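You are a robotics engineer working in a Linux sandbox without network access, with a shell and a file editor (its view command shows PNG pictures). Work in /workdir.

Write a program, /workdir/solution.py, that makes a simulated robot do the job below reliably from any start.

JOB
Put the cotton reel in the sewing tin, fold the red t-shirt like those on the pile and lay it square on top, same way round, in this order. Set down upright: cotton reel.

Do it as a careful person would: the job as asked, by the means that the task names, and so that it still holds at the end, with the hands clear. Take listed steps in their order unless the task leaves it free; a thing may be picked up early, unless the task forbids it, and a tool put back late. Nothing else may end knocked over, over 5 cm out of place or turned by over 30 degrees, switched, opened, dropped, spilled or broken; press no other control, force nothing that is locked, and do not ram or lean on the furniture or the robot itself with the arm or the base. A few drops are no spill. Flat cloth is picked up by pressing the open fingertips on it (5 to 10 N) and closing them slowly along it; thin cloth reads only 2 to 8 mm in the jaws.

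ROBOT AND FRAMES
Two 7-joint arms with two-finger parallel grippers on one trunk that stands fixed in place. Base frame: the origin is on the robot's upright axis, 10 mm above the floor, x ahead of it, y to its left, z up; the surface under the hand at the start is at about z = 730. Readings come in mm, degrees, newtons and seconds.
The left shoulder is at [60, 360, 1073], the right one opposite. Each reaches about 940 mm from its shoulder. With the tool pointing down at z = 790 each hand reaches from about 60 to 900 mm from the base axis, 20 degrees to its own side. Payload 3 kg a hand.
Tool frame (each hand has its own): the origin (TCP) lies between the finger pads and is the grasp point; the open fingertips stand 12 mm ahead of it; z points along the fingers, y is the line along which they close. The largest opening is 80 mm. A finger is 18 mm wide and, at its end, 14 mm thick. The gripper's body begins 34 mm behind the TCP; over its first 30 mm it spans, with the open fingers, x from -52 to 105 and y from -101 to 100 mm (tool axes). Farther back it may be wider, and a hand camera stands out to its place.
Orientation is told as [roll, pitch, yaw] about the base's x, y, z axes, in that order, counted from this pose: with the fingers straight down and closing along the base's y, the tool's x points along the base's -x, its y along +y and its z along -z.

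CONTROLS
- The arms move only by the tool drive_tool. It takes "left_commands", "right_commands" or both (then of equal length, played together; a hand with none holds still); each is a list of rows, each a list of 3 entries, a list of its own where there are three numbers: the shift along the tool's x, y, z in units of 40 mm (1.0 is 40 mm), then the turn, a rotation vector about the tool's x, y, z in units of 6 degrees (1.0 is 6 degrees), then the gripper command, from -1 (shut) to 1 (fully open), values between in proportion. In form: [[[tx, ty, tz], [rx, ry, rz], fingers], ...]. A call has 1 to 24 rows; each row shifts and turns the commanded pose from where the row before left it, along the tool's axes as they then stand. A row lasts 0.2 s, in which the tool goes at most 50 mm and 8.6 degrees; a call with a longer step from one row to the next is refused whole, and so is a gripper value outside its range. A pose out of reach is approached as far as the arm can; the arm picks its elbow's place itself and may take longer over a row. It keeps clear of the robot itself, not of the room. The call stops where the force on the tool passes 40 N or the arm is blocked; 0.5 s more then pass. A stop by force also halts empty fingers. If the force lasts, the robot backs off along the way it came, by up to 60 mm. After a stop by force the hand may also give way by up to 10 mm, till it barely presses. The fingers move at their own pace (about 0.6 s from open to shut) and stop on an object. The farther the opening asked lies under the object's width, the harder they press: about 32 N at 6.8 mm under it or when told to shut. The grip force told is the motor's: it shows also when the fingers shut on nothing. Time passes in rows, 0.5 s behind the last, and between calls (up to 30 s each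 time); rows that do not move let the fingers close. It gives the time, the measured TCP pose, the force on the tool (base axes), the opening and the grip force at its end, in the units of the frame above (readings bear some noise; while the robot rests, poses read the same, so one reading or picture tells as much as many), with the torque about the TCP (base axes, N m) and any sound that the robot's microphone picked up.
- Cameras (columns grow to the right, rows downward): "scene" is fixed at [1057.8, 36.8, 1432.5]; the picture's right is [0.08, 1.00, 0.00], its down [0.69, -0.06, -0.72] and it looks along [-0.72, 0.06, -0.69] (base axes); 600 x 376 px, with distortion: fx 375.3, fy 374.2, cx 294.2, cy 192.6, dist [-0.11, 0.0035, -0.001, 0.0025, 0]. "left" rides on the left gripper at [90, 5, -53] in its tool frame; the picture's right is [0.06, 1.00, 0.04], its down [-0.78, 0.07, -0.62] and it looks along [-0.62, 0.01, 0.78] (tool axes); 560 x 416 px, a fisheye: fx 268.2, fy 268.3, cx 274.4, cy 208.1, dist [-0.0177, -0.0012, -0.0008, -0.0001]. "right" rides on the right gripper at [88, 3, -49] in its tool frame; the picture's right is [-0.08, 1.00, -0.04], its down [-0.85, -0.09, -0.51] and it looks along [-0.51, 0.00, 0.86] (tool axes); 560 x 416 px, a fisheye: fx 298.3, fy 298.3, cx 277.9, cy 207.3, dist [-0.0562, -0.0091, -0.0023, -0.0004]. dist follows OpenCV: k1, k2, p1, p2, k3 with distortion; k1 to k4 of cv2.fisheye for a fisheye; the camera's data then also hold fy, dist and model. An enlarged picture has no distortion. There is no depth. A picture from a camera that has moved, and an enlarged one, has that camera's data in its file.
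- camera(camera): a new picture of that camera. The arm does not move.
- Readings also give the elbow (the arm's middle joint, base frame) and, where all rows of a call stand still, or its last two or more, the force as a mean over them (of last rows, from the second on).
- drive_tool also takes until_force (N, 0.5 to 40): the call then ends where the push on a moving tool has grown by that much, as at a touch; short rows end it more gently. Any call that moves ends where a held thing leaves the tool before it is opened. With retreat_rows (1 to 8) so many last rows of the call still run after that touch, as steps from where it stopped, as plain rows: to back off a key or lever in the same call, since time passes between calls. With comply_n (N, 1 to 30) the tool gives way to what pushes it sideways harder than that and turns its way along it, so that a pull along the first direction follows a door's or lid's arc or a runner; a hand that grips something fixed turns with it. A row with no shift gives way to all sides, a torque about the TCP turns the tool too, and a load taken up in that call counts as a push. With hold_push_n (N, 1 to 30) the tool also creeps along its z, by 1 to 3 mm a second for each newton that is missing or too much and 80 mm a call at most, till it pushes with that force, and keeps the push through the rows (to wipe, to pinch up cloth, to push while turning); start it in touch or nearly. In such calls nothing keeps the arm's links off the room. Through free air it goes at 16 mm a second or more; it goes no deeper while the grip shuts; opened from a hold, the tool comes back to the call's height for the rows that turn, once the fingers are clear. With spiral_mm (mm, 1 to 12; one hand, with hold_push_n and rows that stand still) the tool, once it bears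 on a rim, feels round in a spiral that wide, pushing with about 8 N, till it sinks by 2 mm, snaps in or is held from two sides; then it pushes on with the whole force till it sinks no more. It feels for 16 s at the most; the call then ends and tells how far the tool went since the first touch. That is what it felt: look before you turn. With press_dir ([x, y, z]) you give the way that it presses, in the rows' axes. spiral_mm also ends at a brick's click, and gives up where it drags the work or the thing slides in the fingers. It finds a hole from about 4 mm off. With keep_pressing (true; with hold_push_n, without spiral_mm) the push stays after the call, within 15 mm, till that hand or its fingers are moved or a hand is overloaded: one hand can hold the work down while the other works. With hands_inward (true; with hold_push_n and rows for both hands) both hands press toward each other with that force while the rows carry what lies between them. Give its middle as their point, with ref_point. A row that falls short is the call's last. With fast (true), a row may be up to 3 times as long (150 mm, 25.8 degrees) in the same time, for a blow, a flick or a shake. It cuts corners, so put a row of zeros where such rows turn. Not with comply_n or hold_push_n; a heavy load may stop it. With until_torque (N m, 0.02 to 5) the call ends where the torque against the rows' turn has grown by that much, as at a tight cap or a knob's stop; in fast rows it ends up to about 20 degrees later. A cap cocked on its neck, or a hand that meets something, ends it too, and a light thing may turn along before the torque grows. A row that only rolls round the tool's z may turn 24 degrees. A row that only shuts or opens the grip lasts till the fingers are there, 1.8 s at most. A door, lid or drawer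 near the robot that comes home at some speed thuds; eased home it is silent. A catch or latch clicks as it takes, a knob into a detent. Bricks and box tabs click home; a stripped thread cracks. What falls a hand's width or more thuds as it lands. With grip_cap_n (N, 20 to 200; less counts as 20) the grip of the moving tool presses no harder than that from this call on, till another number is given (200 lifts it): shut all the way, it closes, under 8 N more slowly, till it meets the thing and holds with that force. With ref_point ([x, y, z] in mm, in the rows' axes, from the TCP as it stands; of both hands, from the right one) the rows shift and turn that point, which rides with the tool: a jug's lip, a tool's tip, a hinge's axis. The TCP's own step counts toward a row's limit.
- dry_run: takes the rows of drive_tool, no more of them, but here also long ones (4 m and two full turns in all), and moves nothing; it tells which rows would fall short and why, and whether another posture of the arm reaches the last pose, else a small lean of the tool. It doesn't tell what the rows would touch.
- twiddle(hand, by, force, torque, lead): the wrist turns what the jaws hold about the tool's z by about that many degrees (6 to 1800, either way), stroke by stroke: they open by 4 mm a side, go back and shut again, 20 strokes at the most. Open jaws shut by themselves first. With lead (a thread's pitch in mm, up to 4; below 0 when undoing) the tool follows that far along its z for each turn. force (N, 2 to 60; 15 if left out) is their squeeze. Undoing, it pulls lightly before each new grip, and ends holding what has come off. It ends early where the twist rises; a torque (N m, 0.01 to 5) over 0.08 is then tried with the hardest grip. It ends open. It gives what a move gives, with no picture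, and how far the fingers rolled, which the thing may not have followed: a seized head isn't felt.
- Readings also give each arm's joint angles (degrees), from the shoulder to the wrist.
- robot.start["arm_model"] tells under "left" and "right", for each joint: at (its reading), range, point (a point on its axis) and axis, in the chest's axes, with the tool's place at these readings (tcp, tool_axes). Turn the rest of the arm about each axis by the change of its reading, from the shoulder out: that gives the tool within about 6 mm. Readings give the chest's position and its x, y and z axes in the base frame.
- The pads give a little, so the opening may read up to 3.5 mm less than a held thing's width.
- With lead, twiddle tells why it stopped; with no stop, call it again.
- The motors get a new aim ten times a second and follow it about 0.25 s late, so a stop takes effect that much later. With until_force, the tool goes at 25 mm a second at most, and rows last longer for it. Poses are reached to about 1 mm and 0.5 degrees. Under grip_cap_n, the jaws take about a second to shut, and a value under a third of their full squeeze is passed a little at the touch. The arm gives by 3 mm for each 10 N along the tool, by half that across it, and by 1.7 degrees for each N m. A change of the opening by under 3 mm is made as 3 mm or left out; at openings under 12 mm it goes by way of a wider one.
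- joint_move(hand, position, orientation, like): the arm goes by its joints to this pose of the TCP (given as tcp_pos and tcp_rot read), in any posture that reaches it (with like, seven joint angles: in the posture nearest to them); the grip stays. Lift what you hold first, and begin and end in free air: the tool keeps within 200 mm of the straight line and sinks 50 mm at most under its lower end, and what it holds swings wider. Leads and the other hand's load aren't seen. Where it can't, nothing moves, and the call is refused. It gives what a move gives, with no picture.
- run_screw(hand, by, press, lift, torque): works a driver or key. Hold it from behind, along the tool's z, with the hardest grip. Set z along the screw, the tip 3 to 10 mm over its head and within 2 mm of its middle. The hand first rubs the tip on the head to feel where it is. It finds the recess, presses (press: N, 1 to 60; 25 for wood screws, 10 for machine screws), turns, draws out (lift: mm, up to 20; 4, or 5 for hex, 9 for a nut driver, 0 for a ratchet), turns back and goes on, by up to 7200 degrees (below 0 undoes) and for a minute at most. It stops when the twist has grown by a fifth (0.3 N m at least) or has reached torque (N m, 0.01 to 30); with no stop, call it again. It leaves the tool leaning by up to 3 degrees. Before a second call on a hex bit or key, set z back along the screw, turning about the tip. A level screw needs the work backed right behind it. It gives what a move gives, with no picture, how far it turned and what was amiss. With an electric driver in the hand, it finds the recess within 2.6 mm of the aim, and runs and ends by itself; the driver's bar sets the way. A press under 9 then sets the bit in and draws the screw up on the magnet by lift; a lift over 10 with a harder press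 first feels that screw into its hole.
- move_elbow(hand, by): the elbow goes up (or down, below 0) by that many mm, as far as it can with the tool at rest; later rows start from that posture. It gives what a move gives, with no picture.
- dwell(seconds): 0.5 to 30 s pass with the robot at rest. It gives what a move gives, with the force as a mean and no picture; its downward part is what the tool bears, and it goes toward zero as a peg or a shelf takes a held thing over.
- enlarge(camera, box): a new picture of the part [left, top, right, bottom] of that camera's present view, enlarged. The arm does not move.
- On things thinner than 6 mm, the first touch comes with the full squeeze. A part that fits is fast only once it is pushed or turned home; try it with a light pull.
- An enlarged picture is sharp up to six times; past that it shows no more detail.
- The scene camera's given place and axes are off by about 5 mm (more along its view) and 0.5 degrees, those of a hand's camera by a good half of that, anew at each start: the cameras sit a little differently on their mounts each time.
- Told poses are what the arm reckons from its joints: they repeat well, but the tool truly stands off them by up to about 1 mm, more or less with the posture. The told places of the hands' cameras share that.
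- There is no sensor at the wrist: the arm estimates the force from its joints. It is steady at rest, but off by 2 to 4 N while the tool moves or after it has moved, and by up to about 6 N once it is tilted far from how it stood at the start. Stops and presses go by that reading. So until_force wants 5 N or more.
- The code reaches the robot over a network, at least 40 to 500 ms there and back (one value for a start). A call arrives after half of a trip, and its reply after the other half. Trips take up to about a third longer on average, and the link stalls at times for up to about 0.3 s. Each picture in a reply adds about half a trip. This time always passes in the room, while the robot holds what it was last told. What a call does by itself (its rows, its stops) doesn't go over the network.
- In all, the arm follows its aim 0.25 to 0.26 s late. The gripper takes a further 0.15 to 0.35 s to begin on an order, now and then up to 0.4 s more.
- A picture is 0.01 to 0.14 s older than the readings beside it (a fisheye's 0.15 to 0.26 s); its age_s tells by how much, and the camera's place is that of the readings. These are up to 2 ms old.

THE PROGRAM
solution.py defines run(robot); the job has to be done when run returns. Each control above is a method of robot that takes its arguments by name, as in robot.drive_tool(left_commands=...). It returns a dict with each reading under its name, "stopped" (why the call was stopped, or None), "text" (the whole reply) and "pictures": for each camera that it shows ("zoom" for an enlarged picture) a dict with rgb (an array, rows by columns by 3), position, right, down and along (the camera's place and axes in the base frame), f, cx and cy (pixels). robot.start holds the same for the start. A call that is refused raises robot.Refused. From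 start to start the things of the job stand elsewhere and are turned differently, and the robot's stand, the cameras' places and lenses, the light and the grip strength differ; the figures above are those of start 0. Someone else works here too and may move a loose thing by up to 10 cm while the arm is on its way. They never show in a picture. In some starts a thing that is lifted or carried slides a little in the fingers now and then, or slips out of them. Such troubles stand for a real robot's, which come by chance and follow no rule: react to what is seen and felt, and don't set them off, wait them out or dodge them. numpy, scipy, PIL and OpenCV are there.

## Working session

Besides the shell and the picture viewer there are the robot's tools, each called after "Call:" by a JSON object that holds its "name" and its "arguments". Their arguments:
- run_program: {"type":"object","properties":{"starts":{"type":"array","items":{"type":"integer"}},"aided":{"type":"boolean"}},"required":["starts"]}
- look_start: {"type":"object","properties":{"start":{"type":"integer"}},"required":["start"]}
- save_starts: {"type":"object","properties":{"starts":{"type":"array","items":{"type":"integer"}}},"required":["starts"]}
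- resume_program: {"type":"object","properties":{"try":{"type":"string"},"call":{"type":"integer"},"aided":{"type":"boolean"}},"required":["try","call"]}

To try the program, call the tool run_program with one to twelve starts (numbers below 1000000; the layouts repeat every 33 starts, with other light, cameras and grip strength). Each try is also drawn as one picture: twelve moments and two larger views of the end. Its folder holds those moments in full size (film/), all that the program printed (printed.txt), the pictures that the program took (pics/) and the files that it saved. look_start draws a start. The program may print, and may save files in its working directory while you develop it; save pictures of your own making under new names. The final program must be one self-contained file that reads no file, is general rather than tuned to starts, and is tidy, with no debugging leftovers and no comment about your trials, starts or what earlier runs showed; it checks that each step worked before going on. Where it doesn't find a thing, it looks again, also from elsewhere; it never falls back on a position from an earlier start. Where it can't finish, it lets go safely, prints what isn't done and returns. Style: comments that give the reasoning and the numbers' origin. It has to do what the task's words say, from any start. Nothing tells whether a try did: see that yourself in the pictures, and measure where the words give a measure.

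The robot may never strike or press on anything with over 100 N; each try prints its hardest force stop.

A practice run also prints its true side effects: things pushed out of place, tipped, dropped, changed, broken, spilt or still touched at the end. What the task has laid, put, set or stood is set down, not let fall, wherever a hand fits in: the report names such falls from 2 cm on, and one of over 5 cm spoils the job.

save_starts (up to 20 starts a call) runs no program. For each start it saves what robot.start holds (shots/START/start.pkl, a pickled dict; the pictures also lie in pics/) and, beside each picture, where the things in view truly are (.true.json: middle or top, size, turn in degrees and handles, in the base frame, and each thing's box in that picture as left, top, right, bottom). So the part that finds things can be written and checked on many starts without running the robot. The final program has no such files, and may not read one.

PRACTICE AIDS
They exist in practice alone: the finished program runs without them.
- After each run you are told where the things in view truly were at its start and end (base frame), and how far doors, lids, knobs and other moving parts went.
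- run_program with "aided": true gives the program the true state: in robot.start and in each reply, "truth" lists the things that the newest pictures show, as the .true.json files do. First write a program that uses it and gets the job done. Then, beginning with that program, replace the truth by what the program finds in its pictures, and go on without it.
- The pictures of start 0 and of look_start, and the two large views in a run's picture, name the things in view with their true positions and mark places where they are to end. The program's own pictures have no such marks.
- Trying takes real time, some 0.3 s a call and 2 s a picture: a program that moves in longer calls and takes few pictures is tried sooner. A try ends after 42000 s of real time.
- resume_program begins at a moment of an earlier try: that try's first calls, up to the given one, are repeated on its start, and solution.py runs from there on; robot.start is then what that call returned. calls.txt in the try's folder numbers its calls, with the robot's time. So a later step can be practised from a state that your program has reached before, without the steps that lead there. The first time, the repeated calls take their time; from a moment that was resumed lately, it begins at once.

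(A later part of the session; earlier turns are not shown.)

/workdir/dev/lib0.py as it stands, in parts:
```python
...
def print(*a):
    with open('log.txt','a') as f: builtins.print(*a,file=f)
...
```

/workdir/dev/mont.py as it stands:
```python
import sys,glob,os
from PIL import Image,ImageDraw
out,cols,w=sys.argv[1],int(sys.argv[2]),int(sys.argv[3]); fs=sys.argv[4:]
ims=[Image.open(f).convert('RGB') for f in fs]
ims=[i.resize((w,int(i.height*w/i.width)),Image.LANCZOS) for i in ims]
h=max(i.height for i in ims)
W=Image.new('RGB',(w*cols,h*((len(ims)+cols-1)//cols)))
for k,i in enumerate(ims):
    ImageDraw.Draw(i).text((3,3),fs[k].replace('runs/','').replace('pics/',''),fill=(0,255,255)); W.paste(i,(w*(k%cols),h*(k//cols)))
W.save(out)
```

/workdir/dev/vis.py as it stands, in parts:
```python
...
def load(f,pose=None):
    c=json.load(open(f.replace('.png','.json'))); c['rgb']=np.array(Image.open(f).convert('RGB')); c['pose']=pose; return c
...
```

```bash
cd /workdir && cat src/a_base.py
```

```text
"""Put the cotton reel in the sewing tin, then fold the t-shirt and lay it on the pile.

The shirt lies face down with its hem toward the robot. Both hands fold its two sides
in and then its collar end back over the hem, which brings the chest on top. The packet
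is turned on the table until it faces the way of the pile, taken by its two collar
corners and drawn onto the pile. Where a grip is out of reach or too near the tin or the
pile, the cloth is first slid along the table under the fingertips.

Lengths are in mm, angles in degrees, forces in N, all in the base frame.
"""
import re
from dataclasses import dataclass, field, replace

import cv2
import numpy as np
from scipy import ndimage
from scipy.optimize import least_squares
from scipy.spatial.transform import Rotation

SIDE = {"left": 1, "right": -1}
UP = np.array([0.0, 0.0, 1.0])

# From the robot's description.
TABLE_GUESS = 740       # the work top, give or take 10; it is then found by touch
TIP = 12                # fingertips ahead of the TCP
WIDE = 80               # largest opening
CAMERA_AT = (89, 4, -51)  # about where a hand's camera sits in the tool frame
PRESS = 7               # middle of the 5 to 10 N that pinching cloth takes
MAX_ROWS = 24


class Trouble(Exception):
    """A step could not be done."""


class Slipped(Trouble):
    """What a hand held has left it."""


# ---------------------------------------------------------------- geometry

def direction(heading):
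    return np.array([np.cos(np.radians(heading)), np.sin(np.radians(heading)), 0.0])


def heading_of(vector):
    return float(np.degrees(np.arctan2(vector[1], vector[0])))


def wrap(angle, period=360):
    return (angle + period / 2) % period - period / 2


def at_height(point, z):
    return np.array([point[0], point[1], z], float)


def circle(middle, radius):
    return middle + radius * np.array([direction(angle) for angle in range(0, 360, 12)])


def along_polyline(corners, spacing):
    """Points about `spacing` apart on the lines between the corners."""
    corners = np.asarray(corners, float)
    return np.concatenate([np.linspace(a, b, max(1, round(np.linalg.norm(b - a) / spacing)), endpoint=False)
                           for a, b in zip(corners, corners[1:])])


class Frame:
    """Level axes: `a` runs ahead (on a shirt, toward the collar), `c` to the left of it."""

    def __init__(self, origin, heading):
        self.origin, self.heading = np.asarray(origin, float), heading
        self.ahead, self.left = direction(heading), direction(heading + 90)

    def at(self, a, c, z=0.0):
        return self.origin + np.multiply.outer(a, self.ahead) + np.multiply.outer(c, self.left) + z * UP

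    def local(self, points):
        offset = points - self.origin
        return offset @ self.ahead, offset @ self.left


class Box(Frame):
    """A rectangle about the frame's origin."""

    def __init__(self, origin, heading, length, width):
        super().__init__(origin, heading)
        self.length, self.width = length, width

    def rim(self):
        corners = np.array([(1, 1), (1, -1), (-1, -1), (-1, 1), (1, 1)]) * (self.length / 2, self.width / 2)
        return self.at(*along_polyline(corners, 15).T)


@dataclass(frozen=True)
class Pose:
    """A hand: turned by `yaw` while pointing down, then tipped so that the fingers point
    toward the level vector `lean` by as many degrees as that is long."""
    point: np.ndarray
    yaw: float
    opening: float = WIDE
    lean: np.ndarray = field(default_factory=lambda: np.zeros(3))

    def axes(self):
        turn = Rotation.from_rotvec(np.cross(self.lean, UP), degrees=True) \
            * Rotation.from_euler("z", self.yaw, degrees=True)
        return turn.as_matrix() @ np.diag([-1.0, 1.0, -1.0])

    def but(self, **changes):
        return replace(self, **changes)

    def moved(self, shift):
        return self.but(point=self.point + shift)

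    def toward(self, other, share):
        return Pose(*(mine + share * (theirs - mine) for mine, theirs in zip(vars(self).values(),
                                                                             vars(other).values())))


def shoulder(hand):
    return np.array([60.0, 360.0 * SIDE[hand], 1073.0])


def stretch(hand, pose, shift=0.0):
    """Distance from shoulder to wrist. In the arm model the wrist lies 207 behind the
    TCP and 88 off the tool's axis; the elbow's range lets it be 200 to 710 away."""
    axis = pose.axes()[:, 2]
    offset = pose.point + shift - 207 * axis - shoulder(hand)
    return np.hypot(np.linalg.norm(np.cross(offset, axis), axis=-1) - 88, offset @ axis)


LONGEST, SHORTEST = 700, 235    # the elbow's range, less a margin


def wrist_bend(hand, pose):
    """Angle between the forearm and the plumb line, elbow up. In the arm model the elbow is
    327 from the shoulder and 393 from the wrist, and 12 degrees off the forearm's axis."""
    reach = stretch(hand, pose)
    rise = (pose.point - 207 * pose.axes()[:, 2] - shoulder(hand))[2]
    at_wrist = np.arccos((393 ** 2 + reach ** 2 - 327 ** 2) / (2 * 393 * reach))
    return 78 + np.degrees(np.arcsin(np.clip(rise / reach, -1, 1)) - at_wrist)


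def within_reach(hand, pose, along=None):
    """The pose, leaned outward or inward (or only `along` a direction) as far as the arm needs
    to get there. The wrist is kept bent: once straight, it may flip over and meet its stops."""
    outward = direction(heading_of(pose.point - shoulder(hand)))
    step = 1.5 * (outward if along is None else along)
    for _ in range(30):
        reach = stretch(hand, pose)
        if reach > LONGEST:
            pose = pose.but(lean=pose.lean + step)
        elif reach < SHORTEST or wrist_bend(hand, pose) - pose.lean @ outward < 8:
            pose = pose.but(lean=pose.lean - step)
        else:
            break
    return pose


def viewing_pose(point, height, yaw):
    """Puts the hand's camera `height` over the point. With 23 degrees of lean, the part
    of the picture that the fingers leave free (about 60 degrees) is centred on it."""
    pose = Pose(point + height * UP, yaw, lean=-23 * direction(yaw))
    return pose.moved(-pose.axes() @ CAMERA_AT)


# ---------------------------------------------------------------- motion

class Hands:
    """Moves the hands through poses, and keeps the latest readings."""

    def __init__(self, robot):
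        self.robot, self.reading = robot, robot.start
        self.pose = {hand: self._measured(hand, self.width(hand)) for hand in SIDE}

    def width(self, hand):
        return self.reading[hand + "_gripper_width"]

    def squeeze(self, hand):
        return self.reading[hand + "_grasp_force"]

    def _measured(self, hand, opening):
        point = np.array(self.reading[hand + "_tcp_pos"], float)
        turn = Rotation.from_euler("xyz", self.reading[hand + "_tcp_rot"], degrees=True)
        fingers = turn.apply(-UP)
        lean = np.degrees(np.arccos(min(1.0, -fingers[2]))) * direction(heading_of(fingers))
        yaw = (Rotation.from_rotvec(np.cross(UP, lean), degrees=True) * turn).as_rotvec(degrees=True)[2]
        # Count the yaw from the middle of the last joint's range, so that no turn passes its stop.
        middle = heading_of(point - shoulder(hand)) - 45 * SIDE[hand]
        return Pose(point, middle + wrap(yaw - middle), opening, lean)

    def picture(self, hand):
        picture = self.robot.camera(camera=hand)["pictures"][hand]
        return dict(picture, hand=hand, pose=self._measured(hand, self.width(hand)))

    def _rows(self, hand, path):
        rows, last = [], self._measured(hand, 0)
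        for pose in path:
            axes = last.axes()
            turn = Rotation.from_matrix(axes.T @ pose.axes()).as_rotvec(degrees=True)
            rows.append([((pose.point - last.point) @ axes / 40).tolist(), (turn / 6).tolist(),
                         float(np.clip(2 * pose.opening / WIDE - 1, -1, 1))])
            last = pose
        return rows

    def play(self, paths, carrying=False, insist=True, **options):
        """One row for each pose. Returns whether `until_force` ended it at a touch."""
        while any(paths.values()):
            part = {hand: path[:MAX_ROWS] for hand, path in paths.items()}
            commands = {hand + "_commands": self._rows(hand, path) for hand, path in part.items()}
            self.reading = self.robot.drive_tool(**commands, **options)
            stopped = self.reading["stopped"] or ""
            row = re.search(r"row (\d+)", stopped)
            done = int(row.group(1)) if row else MAX_ROWS
            aims = {hand: path[:done][-1] for hand, path in part.items()}
            self.pose.update({hand: self._measured(hand, aim.opening) for hand, aim in aims.items()})
            short = "out of reach" in self.reading["text"] and any(
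                np.linalg.norm(self.pose[hand].point - aim.point) > 6 for hand, aim in aims.items())
            # Cloth that shifts between closing or opening fingers is also told as having left them.
            lost = "left the tool" in stopped
            if lost and carrying:
                raise Slipped("it slipped out of the fingers")
            if "as much as was asked" in stopped:
                return True
            if stopped and not lost:
                raise Trouble("the arm was " + stopped)
            if short and not insist:
                raise Trouble("a pose was out of reach")
            if short or lost:
                self.move({hand: [aim] for hand, aim in aims.items()}, carrying=carrying, insist=False, **options)
            paths = {hand: path[done:] for hand, path in paths.items()}
        return False

    def move(self, routes, step=42, turn=7.5, **options):
        """Both hands pass their lists of poses together, `step` mm a row at most."""
        last, paths = dict(self.pose), {hand: [] for hand in routes}
        for poses in zip(*routes.values()):
            aims = dict(zip(routes, poses))
            count = int(np.ceil(max(
                max(1, np.linalg.norm(aim.point - last[hand].point) / step,
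                    np.hypot(1.1 * (aim.yaw - last[hand].yaw), 1.1 * np.linalg.norm(aim.lean - last[hand].lean)) / turn)
                for hand, aim in aims.items())))
            for hand, aim in aims.items():
                paths[hand] += [last[hand].toward(aim, (row + 1) / count).but(opening=aim.opening)
                                for row in range(count)]
            last = aims
        return self.play(paths, **options)

    def go(self, hand, *poses, **options):
        return self.move({hand: poses}, **options)

    def shift(self, hands, *shifts, **options):
        self.move({hand: [within_reach(hand, self.pose[hand].moved(shift)) for shift in shifts] for hand in hands},
                  **options)

    def untwist(self, hand):
        """The elbow drifts sideways as the hand goes to and fro; this brings it back up."""
        joints = self.reading[hand + "_joint angles"]
        if max(abs(joints[2]), abs(joints[4])) > 30:
            heading = heading_of(self.pose[hand].point - shoulder(hand)) * -SIDE[hand]
            self.reading = self.robot.joint_move(
                hand=hand, position=self.reading[hand + "_tcp_pos"], orientation=self.reading[hand + "_tcp_rot"],
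                like=[heading, 20, 0, 125, 0, 35, heading + self.pose[hand].yaw * SIDE[hand]])

    def grip(self, hands, opening):
        """A call of one row that stands still lasts till the fingers are there."""
        self.play({hand: [self._measured(hand, opening)] for hand in hands})

    def feel(self, hand, pose, depth):
        """Height of the surface under a pose, by touch."""
        self.go(hand, pose.moved(50 * UP), pose)
        if not self.go(hand, pose.moved(-depth * UP), step=2.5, until_force=5):
            raise Trouble("no surface where one was expected")
        height = self.pose[hand].point[2] - TIP
        self.go(hand, pose.moved(50 * UP))
        return height
```

```bash
cd /workdir && cat src/b_vision.py
```

```text
# ---------------------------------------------------------------- vision

# Left half of the outline of the spread shirt (a, c), measured in pictures from above:
# hem, armpit, the sleeve's two corners, shoulder line, neck. Its scale is fitted.
HEM_CORNER, ARMPIT, CUFF_LOW, CUFF_TOP = (0, 181), (292, 183), (279, 219), (383, 277)
SHOULDER = 476      # from the hem to the shoulder line, where the hands take it
HALF_SHIRT = np.array([(0, 0), HEM_CORNER, ARMPIT, CUFF_LOW, CUFF_TOP, (443, 175), (484, 68), (496, 57),
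                       (484, 20), (484, 0)], float)


def project(picture, points):
    """Pixels of points in a hand camera's (fisheye) picture, and the angle off its axis."""
    offset = points - np.asarray(picture["position"])
    x, y, z = (offset @ np.asarray(picture[axis]) for axis in ("right", "down", "along"))
    off_axis = np.hypot(x, y) + 1e-9
    angle = np.arctan2(off_axis, z)
    gain = angle * np.polyval([*picture["dist"][::-1], 1], angle ** 2) / off_axis
    return picture["cx"] + picture["f"] * gain * x, picture["cy"] + picture["fy"] * gain * y, angle


class View:
    """A hand camera's picture, laid flat on the level plane through `centre`."""

    def __init__(self, picture, centre, radius, cell=2.0):
        self.picture, self.cell = picture, cell
        self.eye = np.asarray(picture["position"], float)
        steps = np.arange(-radius, radius, cell)
        self.points = Frame(centre, 0).at(*np.meshgrid(steps, steps, indexing="ij"))
        column, row, angle = project(picture, self.points)
        rgb = cv2.GaussianBlur(np.asarray(picture["rgb"], np.float32), (0, 0), 0.7)
        rgb = cv2.remap(rgb, column.astype(np.float32), row.astype(np.float32), cv2.INTER_LINEAR)
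        self.seen = (rgb.max(axis=2) > 14) & (angle < 1.15) & ~self._behind_fingers()
        # Ratios of the channels hardly change with shade; the 4 calms the grain in the dark.
        red, self.green, self.blue = np.log(rgb + 4).transpose(2, 0, 1)
        self.redness, self.warmth = red - self.green, red - self.blue

    def _behind_fingers(self):
        pose = self.picture["pose"]
        eye, rays = (self.eye - pose.point) @ pose.axes(), (self.points - self.eye) @ pose.axes()
        reach = (eye[0] - 10) / np.maximum(-rays[..., 0], 1e-6)     # to the fingers' near faces
        across = np.abs(eye[1] + reach * rays[..., 1]) - pose.opening / 2
        depth = eye[2] + reach * rays[..., 2]
        return (depth < -28) | ((depth < TIP + 3) & (across > -8) & (across < 50) & (reach < 1))

    def blobs(self, mask, least, most=np.inf):
        """Connected parts of a mask, holes filled, with areas (mm2) in a range; largest first."""
        mask = cv2.morphologyEx((mask & self.seen).astype(np.uint8), cv2.MORPH_OPEN, np.ones((3, 3), np.uint8))
        outlines, _ = cv2.findContours(mask, cv2.RETR_EXTERNAL, cv2.CHAIN_APPROX_SIMPLE)
        return [cv2.fillPoly(np.zeros_like(mask), [outline], 1) > 0
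                for outline in sorted(outlines, key=cv2.contourArea, reverse=True)
                if least <= cv2.contourArea(outline) * self.cell ** 2 <= most]

    def area(self, blob):
        return blob.sum() * self.cell ** 2

    def middle(self, blob):
        return self.points[blob].mean(axis=0)

    def distance(self, blob):
        """Signed distance to a blob's edge, negative inside."""
        outside, inside = (cv2.distanceTransform(part.astype(np.uint8), cv2.DIST_L2, 5) for part in (~blob, blob))
        return np.where(blob, 0.5 - inside, outside - 0.5) * self.cell

    def around(self, blob, near, far):
        distance = self.distance(blob)
        return (distance > near) & (distance < far) & self.seen

    def cells(self, points):
        return (points - self.points[0, 0])[..., :2] / self.cell

    def sample(self, image, points):
        return ndimage.map_coordinates(image, self.cells(points).T, order=1, mode="nearest", output=float)

    def covered_by(self, points):
        """The cells that a convex body, given by points on it, hides from the camera."""
        rays = points - self.eye
        flat = self.eye + rays * (self.points[0, 0, 2] - self.eye[2]) / np.minimum(rays[:, 2:], -10)
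        hull = cv2.convexHull(self.cells(flat)[:, ::-1].round().astype(np.int32))
        return cv2.fillConvexPoly(np.zeros(self.seen.shape, np.uint8), hull, 1) > 0


def red_threshold(view):
    """The redness halfway between the cloth and the wood round it, for one camera in this light."""
    warm = view.redness[view.seen & (view.warmth > 0.3) & (view.green > 3)]
    if warm.size < 1000:
        return None
    threshold = np.mean(np.percentile(warm, [20, 96]))
    for _ in range(3):
        blobs = view.blobs(view.redness > threshold, 15000)
        if not blobs:
            return None
        cloth, wood = np.median(view.redness[blobs[0]]), np.median(view.redness[view.around(blobs[0], 8, 40)])
        threshold = (cloth + wood) / 2
    return threshold if cloth - wood > 0.18 else None


def shirt_outline(scale, sides=(1, -1)):
    return np.concatenate([along_polyline(HALF_SHIRT * (1, side), 10) for side in sides]) * scale


def fit_outline(view, blob, outline, guess, free_scale=False):
    """Lays an outline on a blob's edge, heedless of parts that are missing or turned over.
    Returns its frame, its scale and the share of it that lies within 6 mm of the edge."""
    distance = view.distance(blob)

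    def frame(values):
        return Frame(at_height(values, guess.origin[2]), values[2])

    def misses(values):
        return view.sample(distance, frame(values).at(*(outline * (values[3] if free_scale else 1)).T))

    values = [*guess.origin[:2], guess.heading, 1.0]
    for tolerance in (15, 3):
        values = least_squares(misses, values, loss="cauchy", f_scale=tolerance, x_scale=[1, 1, 0.2, 0.003],
                               bounds=([-np.inf] * 3 + [0.85], [np.inf] * 3 + [1.15]), max_nfev=25).x
    return frame(values), values[3], np.mean(np.abs(misses(values)) < 6)


def fit_box(view, blob, heading):
    """The rectangle that follows a blob's edge, with the axis nearest to `heading` ahead."""
    points = view.points[blob]
    edge = view.points[blob & ~ndimage.binary_erosion(blob)]
    angle = cv2.minAreaRect(edge[:, :2].astype(np.float32))[2]
    guess = Frame(points.mean(axis=0), heading + wrap(angle - heading, 90))

    def box(values):
        return Box(at_height(values, guess.origin[2]), *values[2:])

    def misses(values):
        a, c = box(values).local(edge)
        return np.maximum(np.abs(a) - values[3] / 2, np.abs(c) - values[4] / 2) + view.cell / 2

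    size = [np.std(side) * 12 ** 0.5 for side in guess.local(points)]
    return box(least_squares(misses, [*guess.origin[:2], guess.heading, *size], loss="soft_l1", f_scale=2).x)


def fit_folded(view, blob, red, heading):
    """A folded shirt's rectangle, collar ahead. The chest print lies nearer the fold than
    the collar; `heading` decides only where no print shows."""
    printed = (view.distance(blob) < -12) & (view.redness < red) & view.seen
    if view.area(printed) > 300:
        offset = view.middle(blob) - view.middle(printed)
        if np.linalg.norm(offset) > 15:
            heading = heading_of(offset)
    return fit_box(view, blob, heading)


def find_corner(points, guess, out, aside):
    """Where the cloth's edges facing `out` and `aside` meet near a guess; the corner itself may be round."""
    corner = guess
    points = points[np.linalg.norm((points - guess)[:, :2], axis=1) < 90]
    for first, second in [(out, aside), (aside, out)] * 3:
        depth = (corner - points) @ second
        band = points[(depth > 14) & (depth < 34)]
        if len(band) < 20:
            return None
        corner = corner + first * np.percentile((band - corner) @ first, 99)
    return corner


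@dataclass
class Disc:
    middle: np.ndarray
    diameter: float
    roundness: float
    blob: np.ndarray


def find_discs(view, mask, smallest, largest):
    """Round patches of a mask that stand on the table: what lies round them is coloured,
    unlike the grey floor and the white robot. Their hulls bridge glare and holes."""
    discs = []
    for part in view.blobs(mask, 0.25 * smallest ** 2, largest ** 2):
        centre, radius = cv2.minEnclosingCircle(view.points[part][:, :2].astype(np.float32))
        diameter = 2 * radius + view.cell / 2
        if not smallest < diameter < largest:
            continue
        blob = view.covered_by(view.points[part])
        roundness = view.area(blob) / (np.pi * diameter ** 2 / 4)
        ring = view.around(blob, 5, 25)
        if roundness > 0.7 and ring.any() and np.mean(np.abs(view.warmth[ring]) > 0.3) > 0.5:
            discs.append(Disc(at_height(centre, view.points[0, 0, 2]), diameter, roundness, blob))
    return discs


def find_tin(view):
    """The tin is the one blue, round thing, a hand's span across. Glare pales its floor,
    so paler levels are tried too."""
    discs = [disc for level in (-0.3, -0.05, 0.2) for disc in find_discs(view, view.warmth < level, 85, 175)
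             if np.percentile(view.warmth[disc.blob], 25) < -0.45]
    return max(discs, key=lambda disc: disc.roundness, default=None)


def find_flange(view):
    """The reel's cream top. Wood and cloth hold little blue, so it stands out most in that
    channel; several levels are tried, and the roundest, best set-off disc is taken."""
    def merit(disc):
        contrast = np.median(view.blue[disc.blob]) - np.percentile(view.blue[view.around(disc.blob, 5, 25)], 80)
        return min(contrast, 0.6) * disc.roundness

    pale = (view.redness < 0.25) & (view.warmth > -0.25)
    discs = [disc for level in (4.5, 4.7, 4.9, 5.1) for disc in find_discs(view, pale & (view.blue > level), 23, 46)]
    return max((disc for disc in discs if merit(disc) > 0.25), key=merit, default=None)
```

```bash
cd /workdir && cat dev/m_all.py dev/wrap.py dev/mk2.sh dev/logs.sh; ls runs/027_start0/pics | tail -12; ls runs/027_start0
```

```text
PARAMS={34:dict(bite=34,tilt=12),35:dict(bite=34,tilt=12),25:dict(bite=20,tilt=6),0:dict(bite=20,tilt=12)}
@guarded
def run(job):
    job.take_stock(); job.stow_reel(); job.fold_sides(); job.fold_in_half(); job.lay_on_pile(); snap(job,job.pile.origin)

# ---- dev
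import builtins,traceback,time
np.set_printoptions(suppress=True,precision=0,linewidth=200)
P={}; PARAMS={}
def note(*a):
    with open('log.txt','a') as f: builtins.print(*[round(x,1) if isinstance(x,float) else x for x in a],file=f)
class Spy:
    def __init__(s,r): s.r=r; s.start=r.start; s.Refused=r.Refused; s.n=0; s.truth={}; s.take(r.start)
    def take(s,rep):
        for t in rep.get('truth') or []:
            k=t['name']+('_top' if 'top' in t else '')
            if k.startswith('folded') and k in s.truth and s.truth[k]['centre'][2]>t['centre'][2]+8: continue
            s.truth[k]=t
    def __getattr__(s,name):
        def f(**kw):
            rep=getattr(s.r,name)(**kw); s.n+=1; s.take(rep)
            if rep.get('stopped') and ('until_force' not in kw or 'as much as' not in rep['stopped']): note('  #%d STOP'%s.n,rep['stopped'][:110])
            for l in rep['text'].split('\n'):
                if 'out of reach' in l: note('  #%d'%s.n,l[:6],l[56:170],rep[l.split()[0]+'_joint angles'])
            return rep
        return f
def tell(job,F,tag):
    s=job.hands.robot.truth.get('red t-shirt')
    if not s: return
    L=lambda P:np.c_[np.array(F.local(np.array(P))).T,np.array(P)[:,2]-F.origin[2]].round().astype(int).tolist()
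    note('   ',tag,'own',L(s['own_corners']),'neck',L([s['neck']])[0],'cor',[p[:2] for p in L(s['corners'])],'top %.0f'%(s['top_z']-F.origin[2]))
def hook(name,after):
    f=getattr(Job,name)
    def g(self,*a,**k):
        n=self.hands.robot.n; r=f(self,*a,**k); after(self,'#%d-%d t%.0f %s'%(n,self.hands.robot.n,self.hands.reading['clock'],name),a,r); return r
    setattr(Job,name,g)
def box(b): return '%s h%.1f %.0fx%.0f'%(b.origin,b.heading,b.length,b.width)
hook('take_stock',lambda s,t,a,r:note(t,s.table,s.scale*100,'pile',box(s.pile),'tin',s.tin.middle,s.tin.diameter))
hook('stow_reel',lambda s,t,a,r:note(t))
hook('slide',lambda s,t,a,r:note(t,*a[1:]))
hook('close_on',lambda s,t,a,r:note(t,*['%s w%.1f g%.0f z%.0f'%(h[0],s.hands.width(h),s.hands.squeeze(h),s.hands.pose[h].point[2]-s.table) for h in a[0]]))
hook('see_shirt',lambda s,t,a,r:note(t,s.shirt.origin,s.shirt.heading))
hook('see_strip',lambda s,t,a,r:(note(t,box(r[0])),tell(s,r[0],'')))
hook('see_packet',lambda s,t,a,r:(note(t,box(s.packet)),tell(s,s.packet,'')))
hook('lay_on_pile',lambda s,t,a,r:(note(t),tell(s,s.pile,'END')))
def snap(job,P,rad=200):
    c=job.hands.robot.camera(camera='scene')['pictures']['scene']; d=P-c['position']; x,y=d@c['right']/(d@c['along']),d@c['down']/(d@c['along']); g=1+c['dist'][0]*(x*x+y*y)
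    u,v=c['cx']+c['f']*x*g,c['cy']+c['fy']*y*g; r=rad*c['f']/np.linalg.norm(d); H,W=c['rgb'].shape[:2]
    try: job.hands.robot.enlarge(camera='scene',box=[int(max(0,u-r)),int(max(0,v-.7*r)),int(min(W,u+r)),int(min(H,v+.7*r))])
    except Exception: pass
def guarded(f):
    def run(robot):
        t0=time.time(); job=Job(Spy(robot)); P.update(PARAMS.get(STARTS.get(tuple(robot.start['left_tcp_pos'])),{})); note('P',P)
        try: f(job)
        except Exception as e: note('FAIL',repr(e)[:200],[f.name+':%d'%f.lineno for f in traceback.extract_tb(e.__traceback__) if f.name!='g'][2:])
        note('real',time.time()-t0)
    return run
cd /workdir; cat src/a_base.py src/b_vision.py src/c_job.py dev/starts.py dev/wrap.py "$@" > solution.py; python3 -m py_compile solution.py; date
for d in /workdir/runs/$1_start*; do echo "== ${d##*start}"; grep -v "^  File\|^    [a-z~^]\|^ *[~^]\+" $d/log.txt | grep -E "${2:-.}" | tr -s ' ' | sed 's/\.\([] ]\)/\1/g; s/, /,/g' | cut -c1-${3:-220}; done
175_right.json
175_right.png
183_scene.json
183_scene.png
184_zoom.json
184_zoom.png
193_right.json
193_right.png
194_scene.json
194_scene.png
195_zoom.json
195_zoom.png
calls.txt
film
film.png
log.txt
pics
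printed.txt
solution.py
```

```bash
cd /workdir && fs=""; for s in 0 1 2 12 13 34 35; do d=runs/027_start$s/pics; z=($(ls $d/*_zoom.png)); r=$(ls $d/*_right.png | tail -1); fs="$fs ${z[0]} $r ${z[1]}"; done; set -- $fs; python3 dev/mont.py /tmp/a.png 3 560 ${@:1:12}; python3 dev/mont.py /tmp/b.png 3 560 ${@:13:9}
```

```text
(no output)
```

View /tmp/a.png

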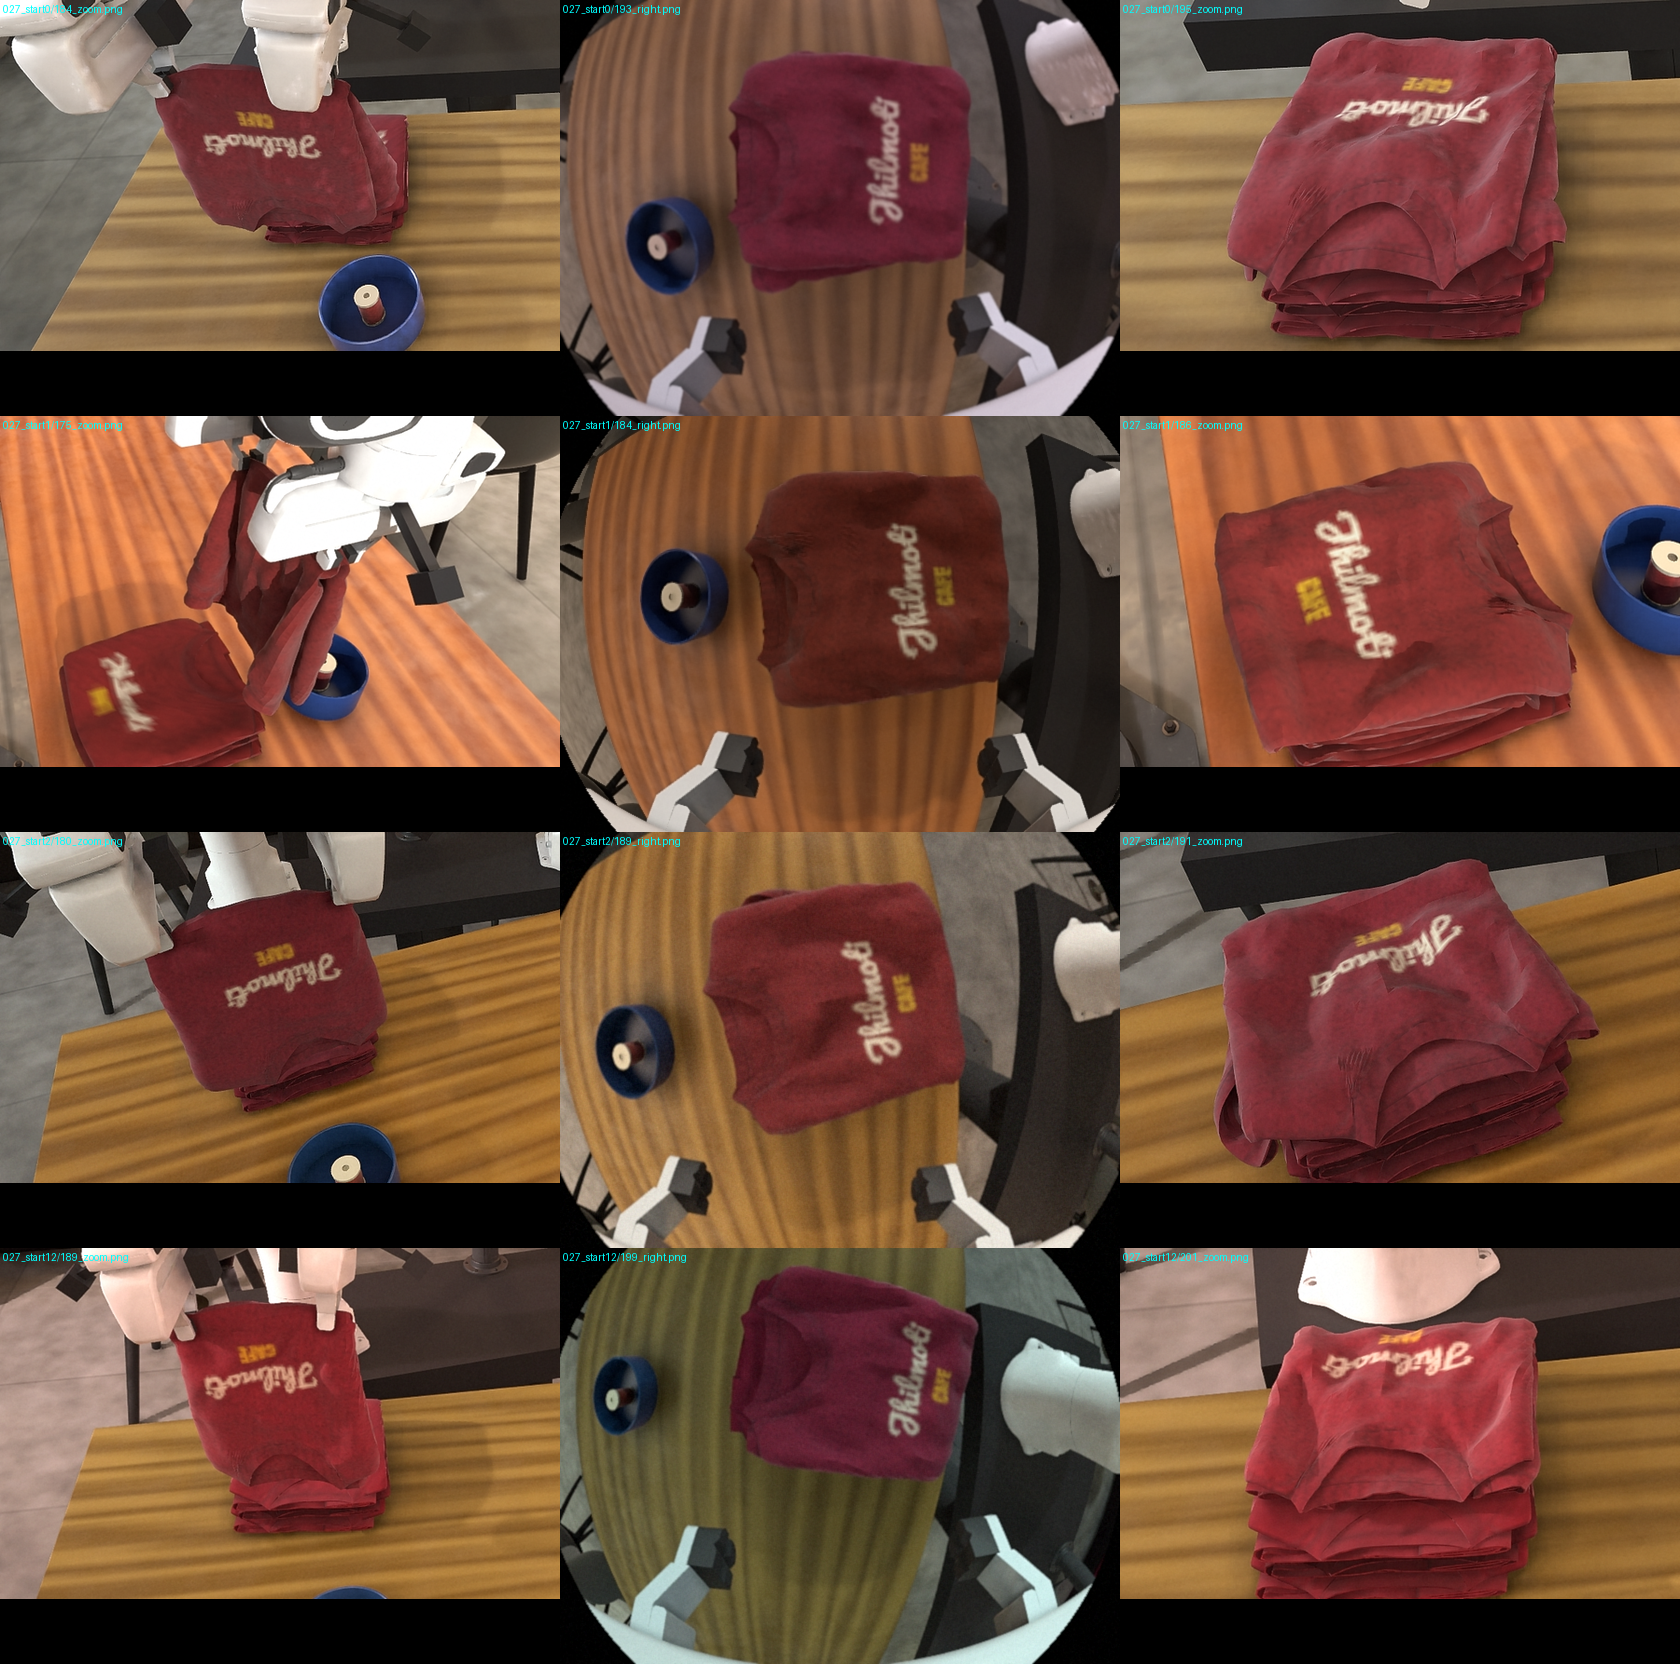

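View /tmp/b.png

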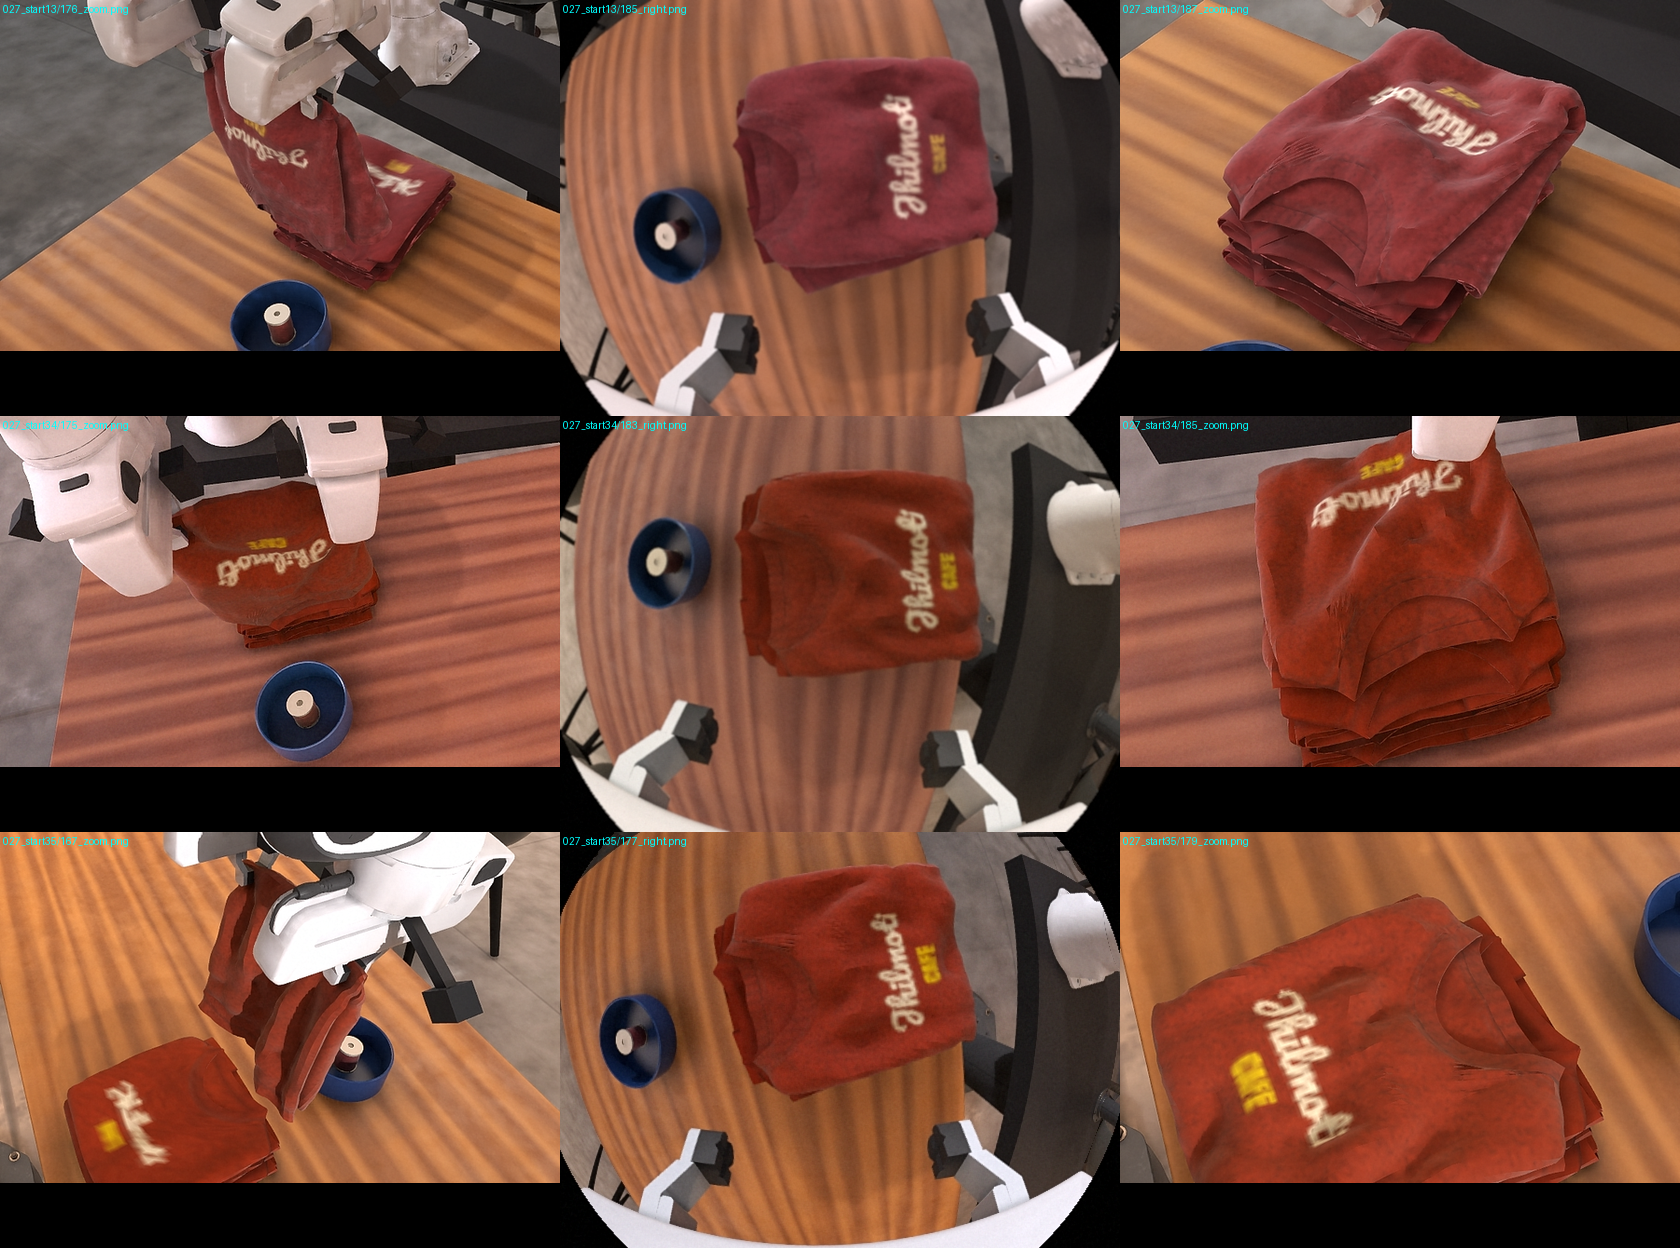

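```bash
cd /workdir && bash dev/logs.sh 027 "own|see_packet|see_strip|take_stock" 200 | head -80; python3 - <<'E'
import json,glob
f=sorted(glob.glob('/workdir/shots/0/pics/*scene*.true.json'))[0]
for t in json.load(open(f)) if isinstance(json.load(open(f)),list) else json.load(open(f)).get('things',[]): print(t)
E
nproc
```

```text
== 0
#0-19 t44 take_stock 731.0 100.5 pile [ 433 -215 793] h-2.5 222x200 tin [ 668 -139 779] 126.2
#86-91 t201 see_strip [635 110 735] h0.2 485x205
 own [[-225,-43,7],[-231,25,18],[150,-39,13],[140,54,5]] neck [243,-8,-3] cor [[236,86],[-239,89],[-234,-109],[242,-94]] top 36
#97-101 t226 see_strip [636 153 735] h-0.2 484x206
 own [[-225,-43,7],[-232,27,17],[151,-36,12],[140,55,3]] neck [243,-6,-3] cor [[236,88],[-238,92],[-236,-109],[242,-92]] top 28
#114-119 t265 see_packet [710 153 731] h179.9 250x213
 own [[-124,46,4],[-127,-27,1],[-11,40,13],[1,-52,5]] neck [-101,8,1] cor [[-125,-89],[119,-91],[113,113],[-128,98]] top 33
#125-129 t291 see_packet [518 226 731] h4.1 250x214
 own [[-120,27,3],[-120,-49,1],[-6,19,11],[6,-72,4]] neck [-97,-12,1] cor [[120,91],[-119,86],[-118,-111],[123,-112]] top 29
#134-138 t304 see_packet [509 161 731] h2.8 250x211
 own [[-121,30,3],[-122,-47,1],[-7,20,11],[5,-69,4]] neck [-97,-9,1] cor [[118,93],[-119,87],[-119,-109],[124,-108]] top 28
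 END own [[97,105,11],[75,-115,-33],[20,21,11],[20,-52,19]] neck [101,-9,1] cor [[-119,102],[-130,-97],[86,-111],[88,127]] top 33
== 1
#0-19 t52 take_stock 745.7 100.6 pile [ 437 -227 803] h8.4 231x208 tin [ 672 -222 794] 115.3
#77-82 t211 see_strip [556 124 750] h5.1 479x210
 own [[-239,-47,12],[-237,35,6],[140,-40,6],[137,43,5]] neck [237,-11,-3] cor [[225,101],[-244,94],[-242,-104],[229,-107]] top 17
#88-92 t241 see_strip [615 145 750] h5.5 483x208
 own [[-238,-41,12],[-236,37,7],[145,-41,5],[142,44,2]] neck [238,-9,-3] cor [[227,104],[-241,97],[-244,-96],[233,-105]] top 17
#105-110 t286 see_packet [664 153 746] h-172.5 237x216
 own [[-124,45,5],[-116,-38,6],[-19,39,8],[-17,-45,5]] neck [-113,12,1] cor [[-104,-102],[106,-109],[112,106],[-103,108]] top 41
#116-120 t314 see_packet [590 88 746] h13.9 237x217
 own [[-126,42,4],[-117,-41,6],[-22,35,8],[-19,-49,4]] neck [-115,8,1] cor [[110,101],[-105,104],[-107,-106],[106,-112]] top 37
#125-129 t330 see_packet [573 59 746] h13.3 237x216
 own [[-126,43,4],[-116,-42,6],[-22,35,8],[-19,-48,4]] neck [-115,9,1] cor [[110,101],[-103,104],[-107,-106],[105,-112]] top 37
 END own [[77,94,10],[72,-98,6],[24,31,20],[38,-38,15]] neck [108,0,6] cor [[106,104],[-119,105],[-127,-96],[89,-114]] top 42
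== 12
#0-19 t48 take_stock 733.1 100.9 pile [ 370 -388 810] h-12.3 219x197 tin [ 697 -385 781] 123.3
#91-96 t227 see_strip [576 153 737] h3.1 484x201
 own [[-227,-25,12],[-228,19,10],[148,-60,14],[137,56,8]] neck [241,7,-3] cor [[238,103],[-239,91],[-237,-80],[227,-97]] top 17
#102-106 t256 see_strip [592 122 737] h2.6 486x202
 own [[-225,-27,13],[-229,21,11],[152,-61,10],[139,55,7]] neck [242,8,-3] cor [[238,103],[-237,95],[-237,-82],[230,-97]] top 17
#119-123 t300 see_packet [690 133 733] h-174.5 249x211
 own [[-131,48,8],[-128,-19,4],[-16,59,9],[-2,-59,9]] neck [-104,-9,1] cor [[-102,-104],[107,-108],[105,95],[-128,87]] top 42
#129-133 t327 see_packet [612 135 733] h-8.7 247x210
 own [[-127,58,7],[-121,-7,5],[-12,68,9],[2,-48,8]] neck [-100,1,1] cor [[-124,97],[-99,-94],[112,-98],[110,102]] top 40
#138-142 t342 see_packet [603 104 733] h-9.0 249x210
 own [[-127,58,7],[-122,-7,3],[-12,67,9],[2,-49,8]] neck [-99,0,1] cor [[-123,98],[-98,-95],[113,-99],[109,101]] top 35
 END own [[81,80,-2],[80,-45,-6],[-3,59,-7],[-15,-45,0]] neck [76,1,-8] cor [[-146,98],[-148,-97],[67,-100],[78,104]] top 16
== 13
#0-19 t49 take_stock 749.0 99.4 pile [ 437 -119 810] h6.4 225x203 tin [666 -48 797] 121.8
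#79-84 t207 see_strip [570 167 753] h12.0 479x200
 own [[-238,-43,11],[-238,41,12],[159,-27,22],[143,48,0]] neck [240,-2,-3] cor [[234,93],[-240,99],[-237,-105],[239,-87]] top 43
#90-94 t236 see_strip [647 296 753] h11.7 477x200
 own [[-238,-40,11],[-237,42,11],[155,-29,25],[144,49,0]] neck [240,1,-3] cor [[234,95],[-239,100],[-239,-102],[239,-85]] top 33
#108-112 t288 see_packet [542 293 749] h-164.8 234x212
 own [[-123,75,22],[-118,-10,4],[-35,20,24],[-14,-58,3]] neck [-112,-12,1] cor [[-103,-106],[113,-102],[108,101],[-109,123]] top 40
#118-122 t313 see_packet [476 260 749] h11.9 233x214
 own [[-125,75,15],[-116,-11,4],[-34,18,24],[-11,-57,3]] neck [-111,-12,0] cor [[111,98],[-109,122],[-102,-107],[114,-103]] top 36
#127-131 t328 see_packet [467 208 749] h11.3 233x213
 own [[-124,76,14],[-118,-11,3],[-35,18,20],[-11,-57,3]] neck [-112,-12,0] cor [[110,97],[-108,122],[-103,-107],[113,-103]] top 33
 END own [[81,90,2],[78,-52,8],[24,15,7],[2,-50,24]] neck [92,-2,2] cor [[-132,101],[-139,-89],[86,-97],[68,129]] top 32
== 2
#0-19 t45 take_stock 735.2 99.8 pile [ 495 -264 797] h13.0 228x206 tin [ 770 -201 783] 127.4
#83-88 t206 see_strip [548 81 739] h12.2 483x219
 own [[-239,-56,9],[-237,42,13],[137,-37,8],[134,40,8]] neck [239,-9,-3] cor [[231,97],[-243,103],[-238,-115],[226,-113]] top 20
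#94-98 t231 see_strip [585 131 739] h11.9 481x219
 own [[-239,-54,9],[-236,43,13],[140,-36,6],[136,41,5]] neck [238,-9,-3] cor [[226,102],[-241,102],[-241,-113],[227,-113]] top 18
#111-116 t276 see_packet [684 157 735] h-167.2 246x221
 own [[-125,60,7],[-123,-45,2],[0,39,9],[3,-41,5]] neck [-98,12,1] cor [[-119,-87],[119,-105],[122,112],[-119,103]] top 41
#122-126 t302 see_packet [555 119 735] h20.8 244x222
 own [[-130,51,5],[-124,-46,3],[-7,31,8],[-3,-48,5]] neck [-103,4,1] cor [[116,103],[-127,98],[-123,-92],[114,-113]] top 40
#131-135 t314 see_packet [535 79 735] h20.3 244x221
 own [[-132,51,5],[-126,-47,3],[-8,30,9],[-4,-49,5]] neck [-105,3,1] cor [[116,102],[-129,99],[-126,-94],[113,-113]] top 32
 END own [[98,101,14],[79,-111,-27],[27,16,5],[13,-41,9]] neck [104,16,4] cor [[88,128],[-131,100],[-113,-109],[91,-116]] top 31
== 25
#0-19 t48 take_stock 746.3 100.4 pile [ 483 -299 805] h-3.1 224x202 tin [ 767 -252 794] 130.9
#74-79 t186 see_strip [587 189 750] h3.4 481x199
 own [[-234,-30,12],[-228,21,11],[158,-41,14],[115,46,24]] neck [240,-19,-3] cor [[235,86],[-238,88],[-246,-90],[238,-96]] top 34
#85-89 t214 see_strip [611 136 750] h3.5 484x201
 own [[-233,-34,11],[-227,24,10],[157,-44,11],[116,46,18]] neck [242,-18,-3] cor [[236,87],[-236,91],[-245,-93],[240,-95]] top 24
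== 34
#0-19 t51 take_stock 746.1 100.4 pile [ 439 -223 805] h8.1 224x202 tin [ 673 -217 794] 117.0
#78-83 t220 see_strip [559 112 750] h-0.9 480x207
 own [[-230,-45,18],[-239,41,14],[152,-39,11],[140,48,0]] neck [237,-7,-3] cor [[-240,98],[-234,-109],[230,-101],[233,88]] top 28
#89-93 t249 see_strip [610 124 750] h-1.3 479x207
 own [[-231,-39,18],[-236,41,14],[155,-37,5],[142,50,0]] neck [237,-6,-3] cor [[-240,99],[-240,-102],[231,-101],[234,88]] top 28
#106-111 t296 see_packet [720 122 746] h179.9 242x208
 own [[-127,40,1],[-124,-37,4],[-17,38,7],[-5,-51,4]] neck [-101,8,1] cor [[115,-101],[113,103],[-127,91],[-119,-82]] top 35
#117-121 t327 see_packet [568 105 746] h16.1 239x208
{'name': 'cotton reel', 'centre': [302.0, 78.0, 756.0], 'size': [30.0, 30.0, 51.0], 'yaw': 178.0, 'tilt': 0, 'foot_top_z': [730.0, 782.0], 'box': [282, 169, 293, 192]}
{'name': 'sewing tin', 'top': [670.0, -136.0, 735.0], 'size': [89.0, 89.0], 'yaw': -11.0}
{'name': 'red t-shirt', 'centre': [649.0, 250.0, 733.0], 'corners': [[772.0, 527.0, 733.0], [387.0, 428.0, 733.0], [392.0, 64.0, 732.0], [781.0, -22.0, 733.0]], 'top_z': 738.0, 'own_corners': [[392.0, 64.0, 732.0], [387.0, 428.0, 733.0], [772.0, 527.0, 733.0], [781.0, -22.0, 733.0]], 'lies_open': 1.0, 'neck': [873.0, 254.0, 732.0], 'box': [245, 200, 530, 404]}
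{'name': 'sewing tin', 'centre': [670.0, -136.0, 757.0], 'size': [125.0, 125.0, 54.0], 'yaw': -11.0, 'tilt': 0, 'foot_top_z': [730.0, 784.0], 'box': [157, 274, 227, 345]}
{'name': 'folded red t-shirt', 'centre': [434.0, -210.0, 782.0], 'size': [215.0, 244.0, 21.0], 'yaw': -91.0, 'tilt': 0, 'foot_top_z': [772.0, 792.0], 'box': [119, 203, 212, 256]}
{'name': 'folded red t-shirt', 'centre': [432.0, -209.0, 761.0], 'size': [215.0, 244.0, 21.0], 'yaw': -90.0, 'tilt': 0, 'foot_top_z': [749.0, 773.0], 'box': [125, 205, 215, 260]}
{'name': 'folded red t-shirt', 'centre': [437.0, -217.0, 741.0], 'size': [215.0, 244.0, 21.0], 'yaw': -93.0, 'tilt': 0, 'foot_top_z': [729.0, 752.0], 'box': [123, 247, 211, 268]}
2
```

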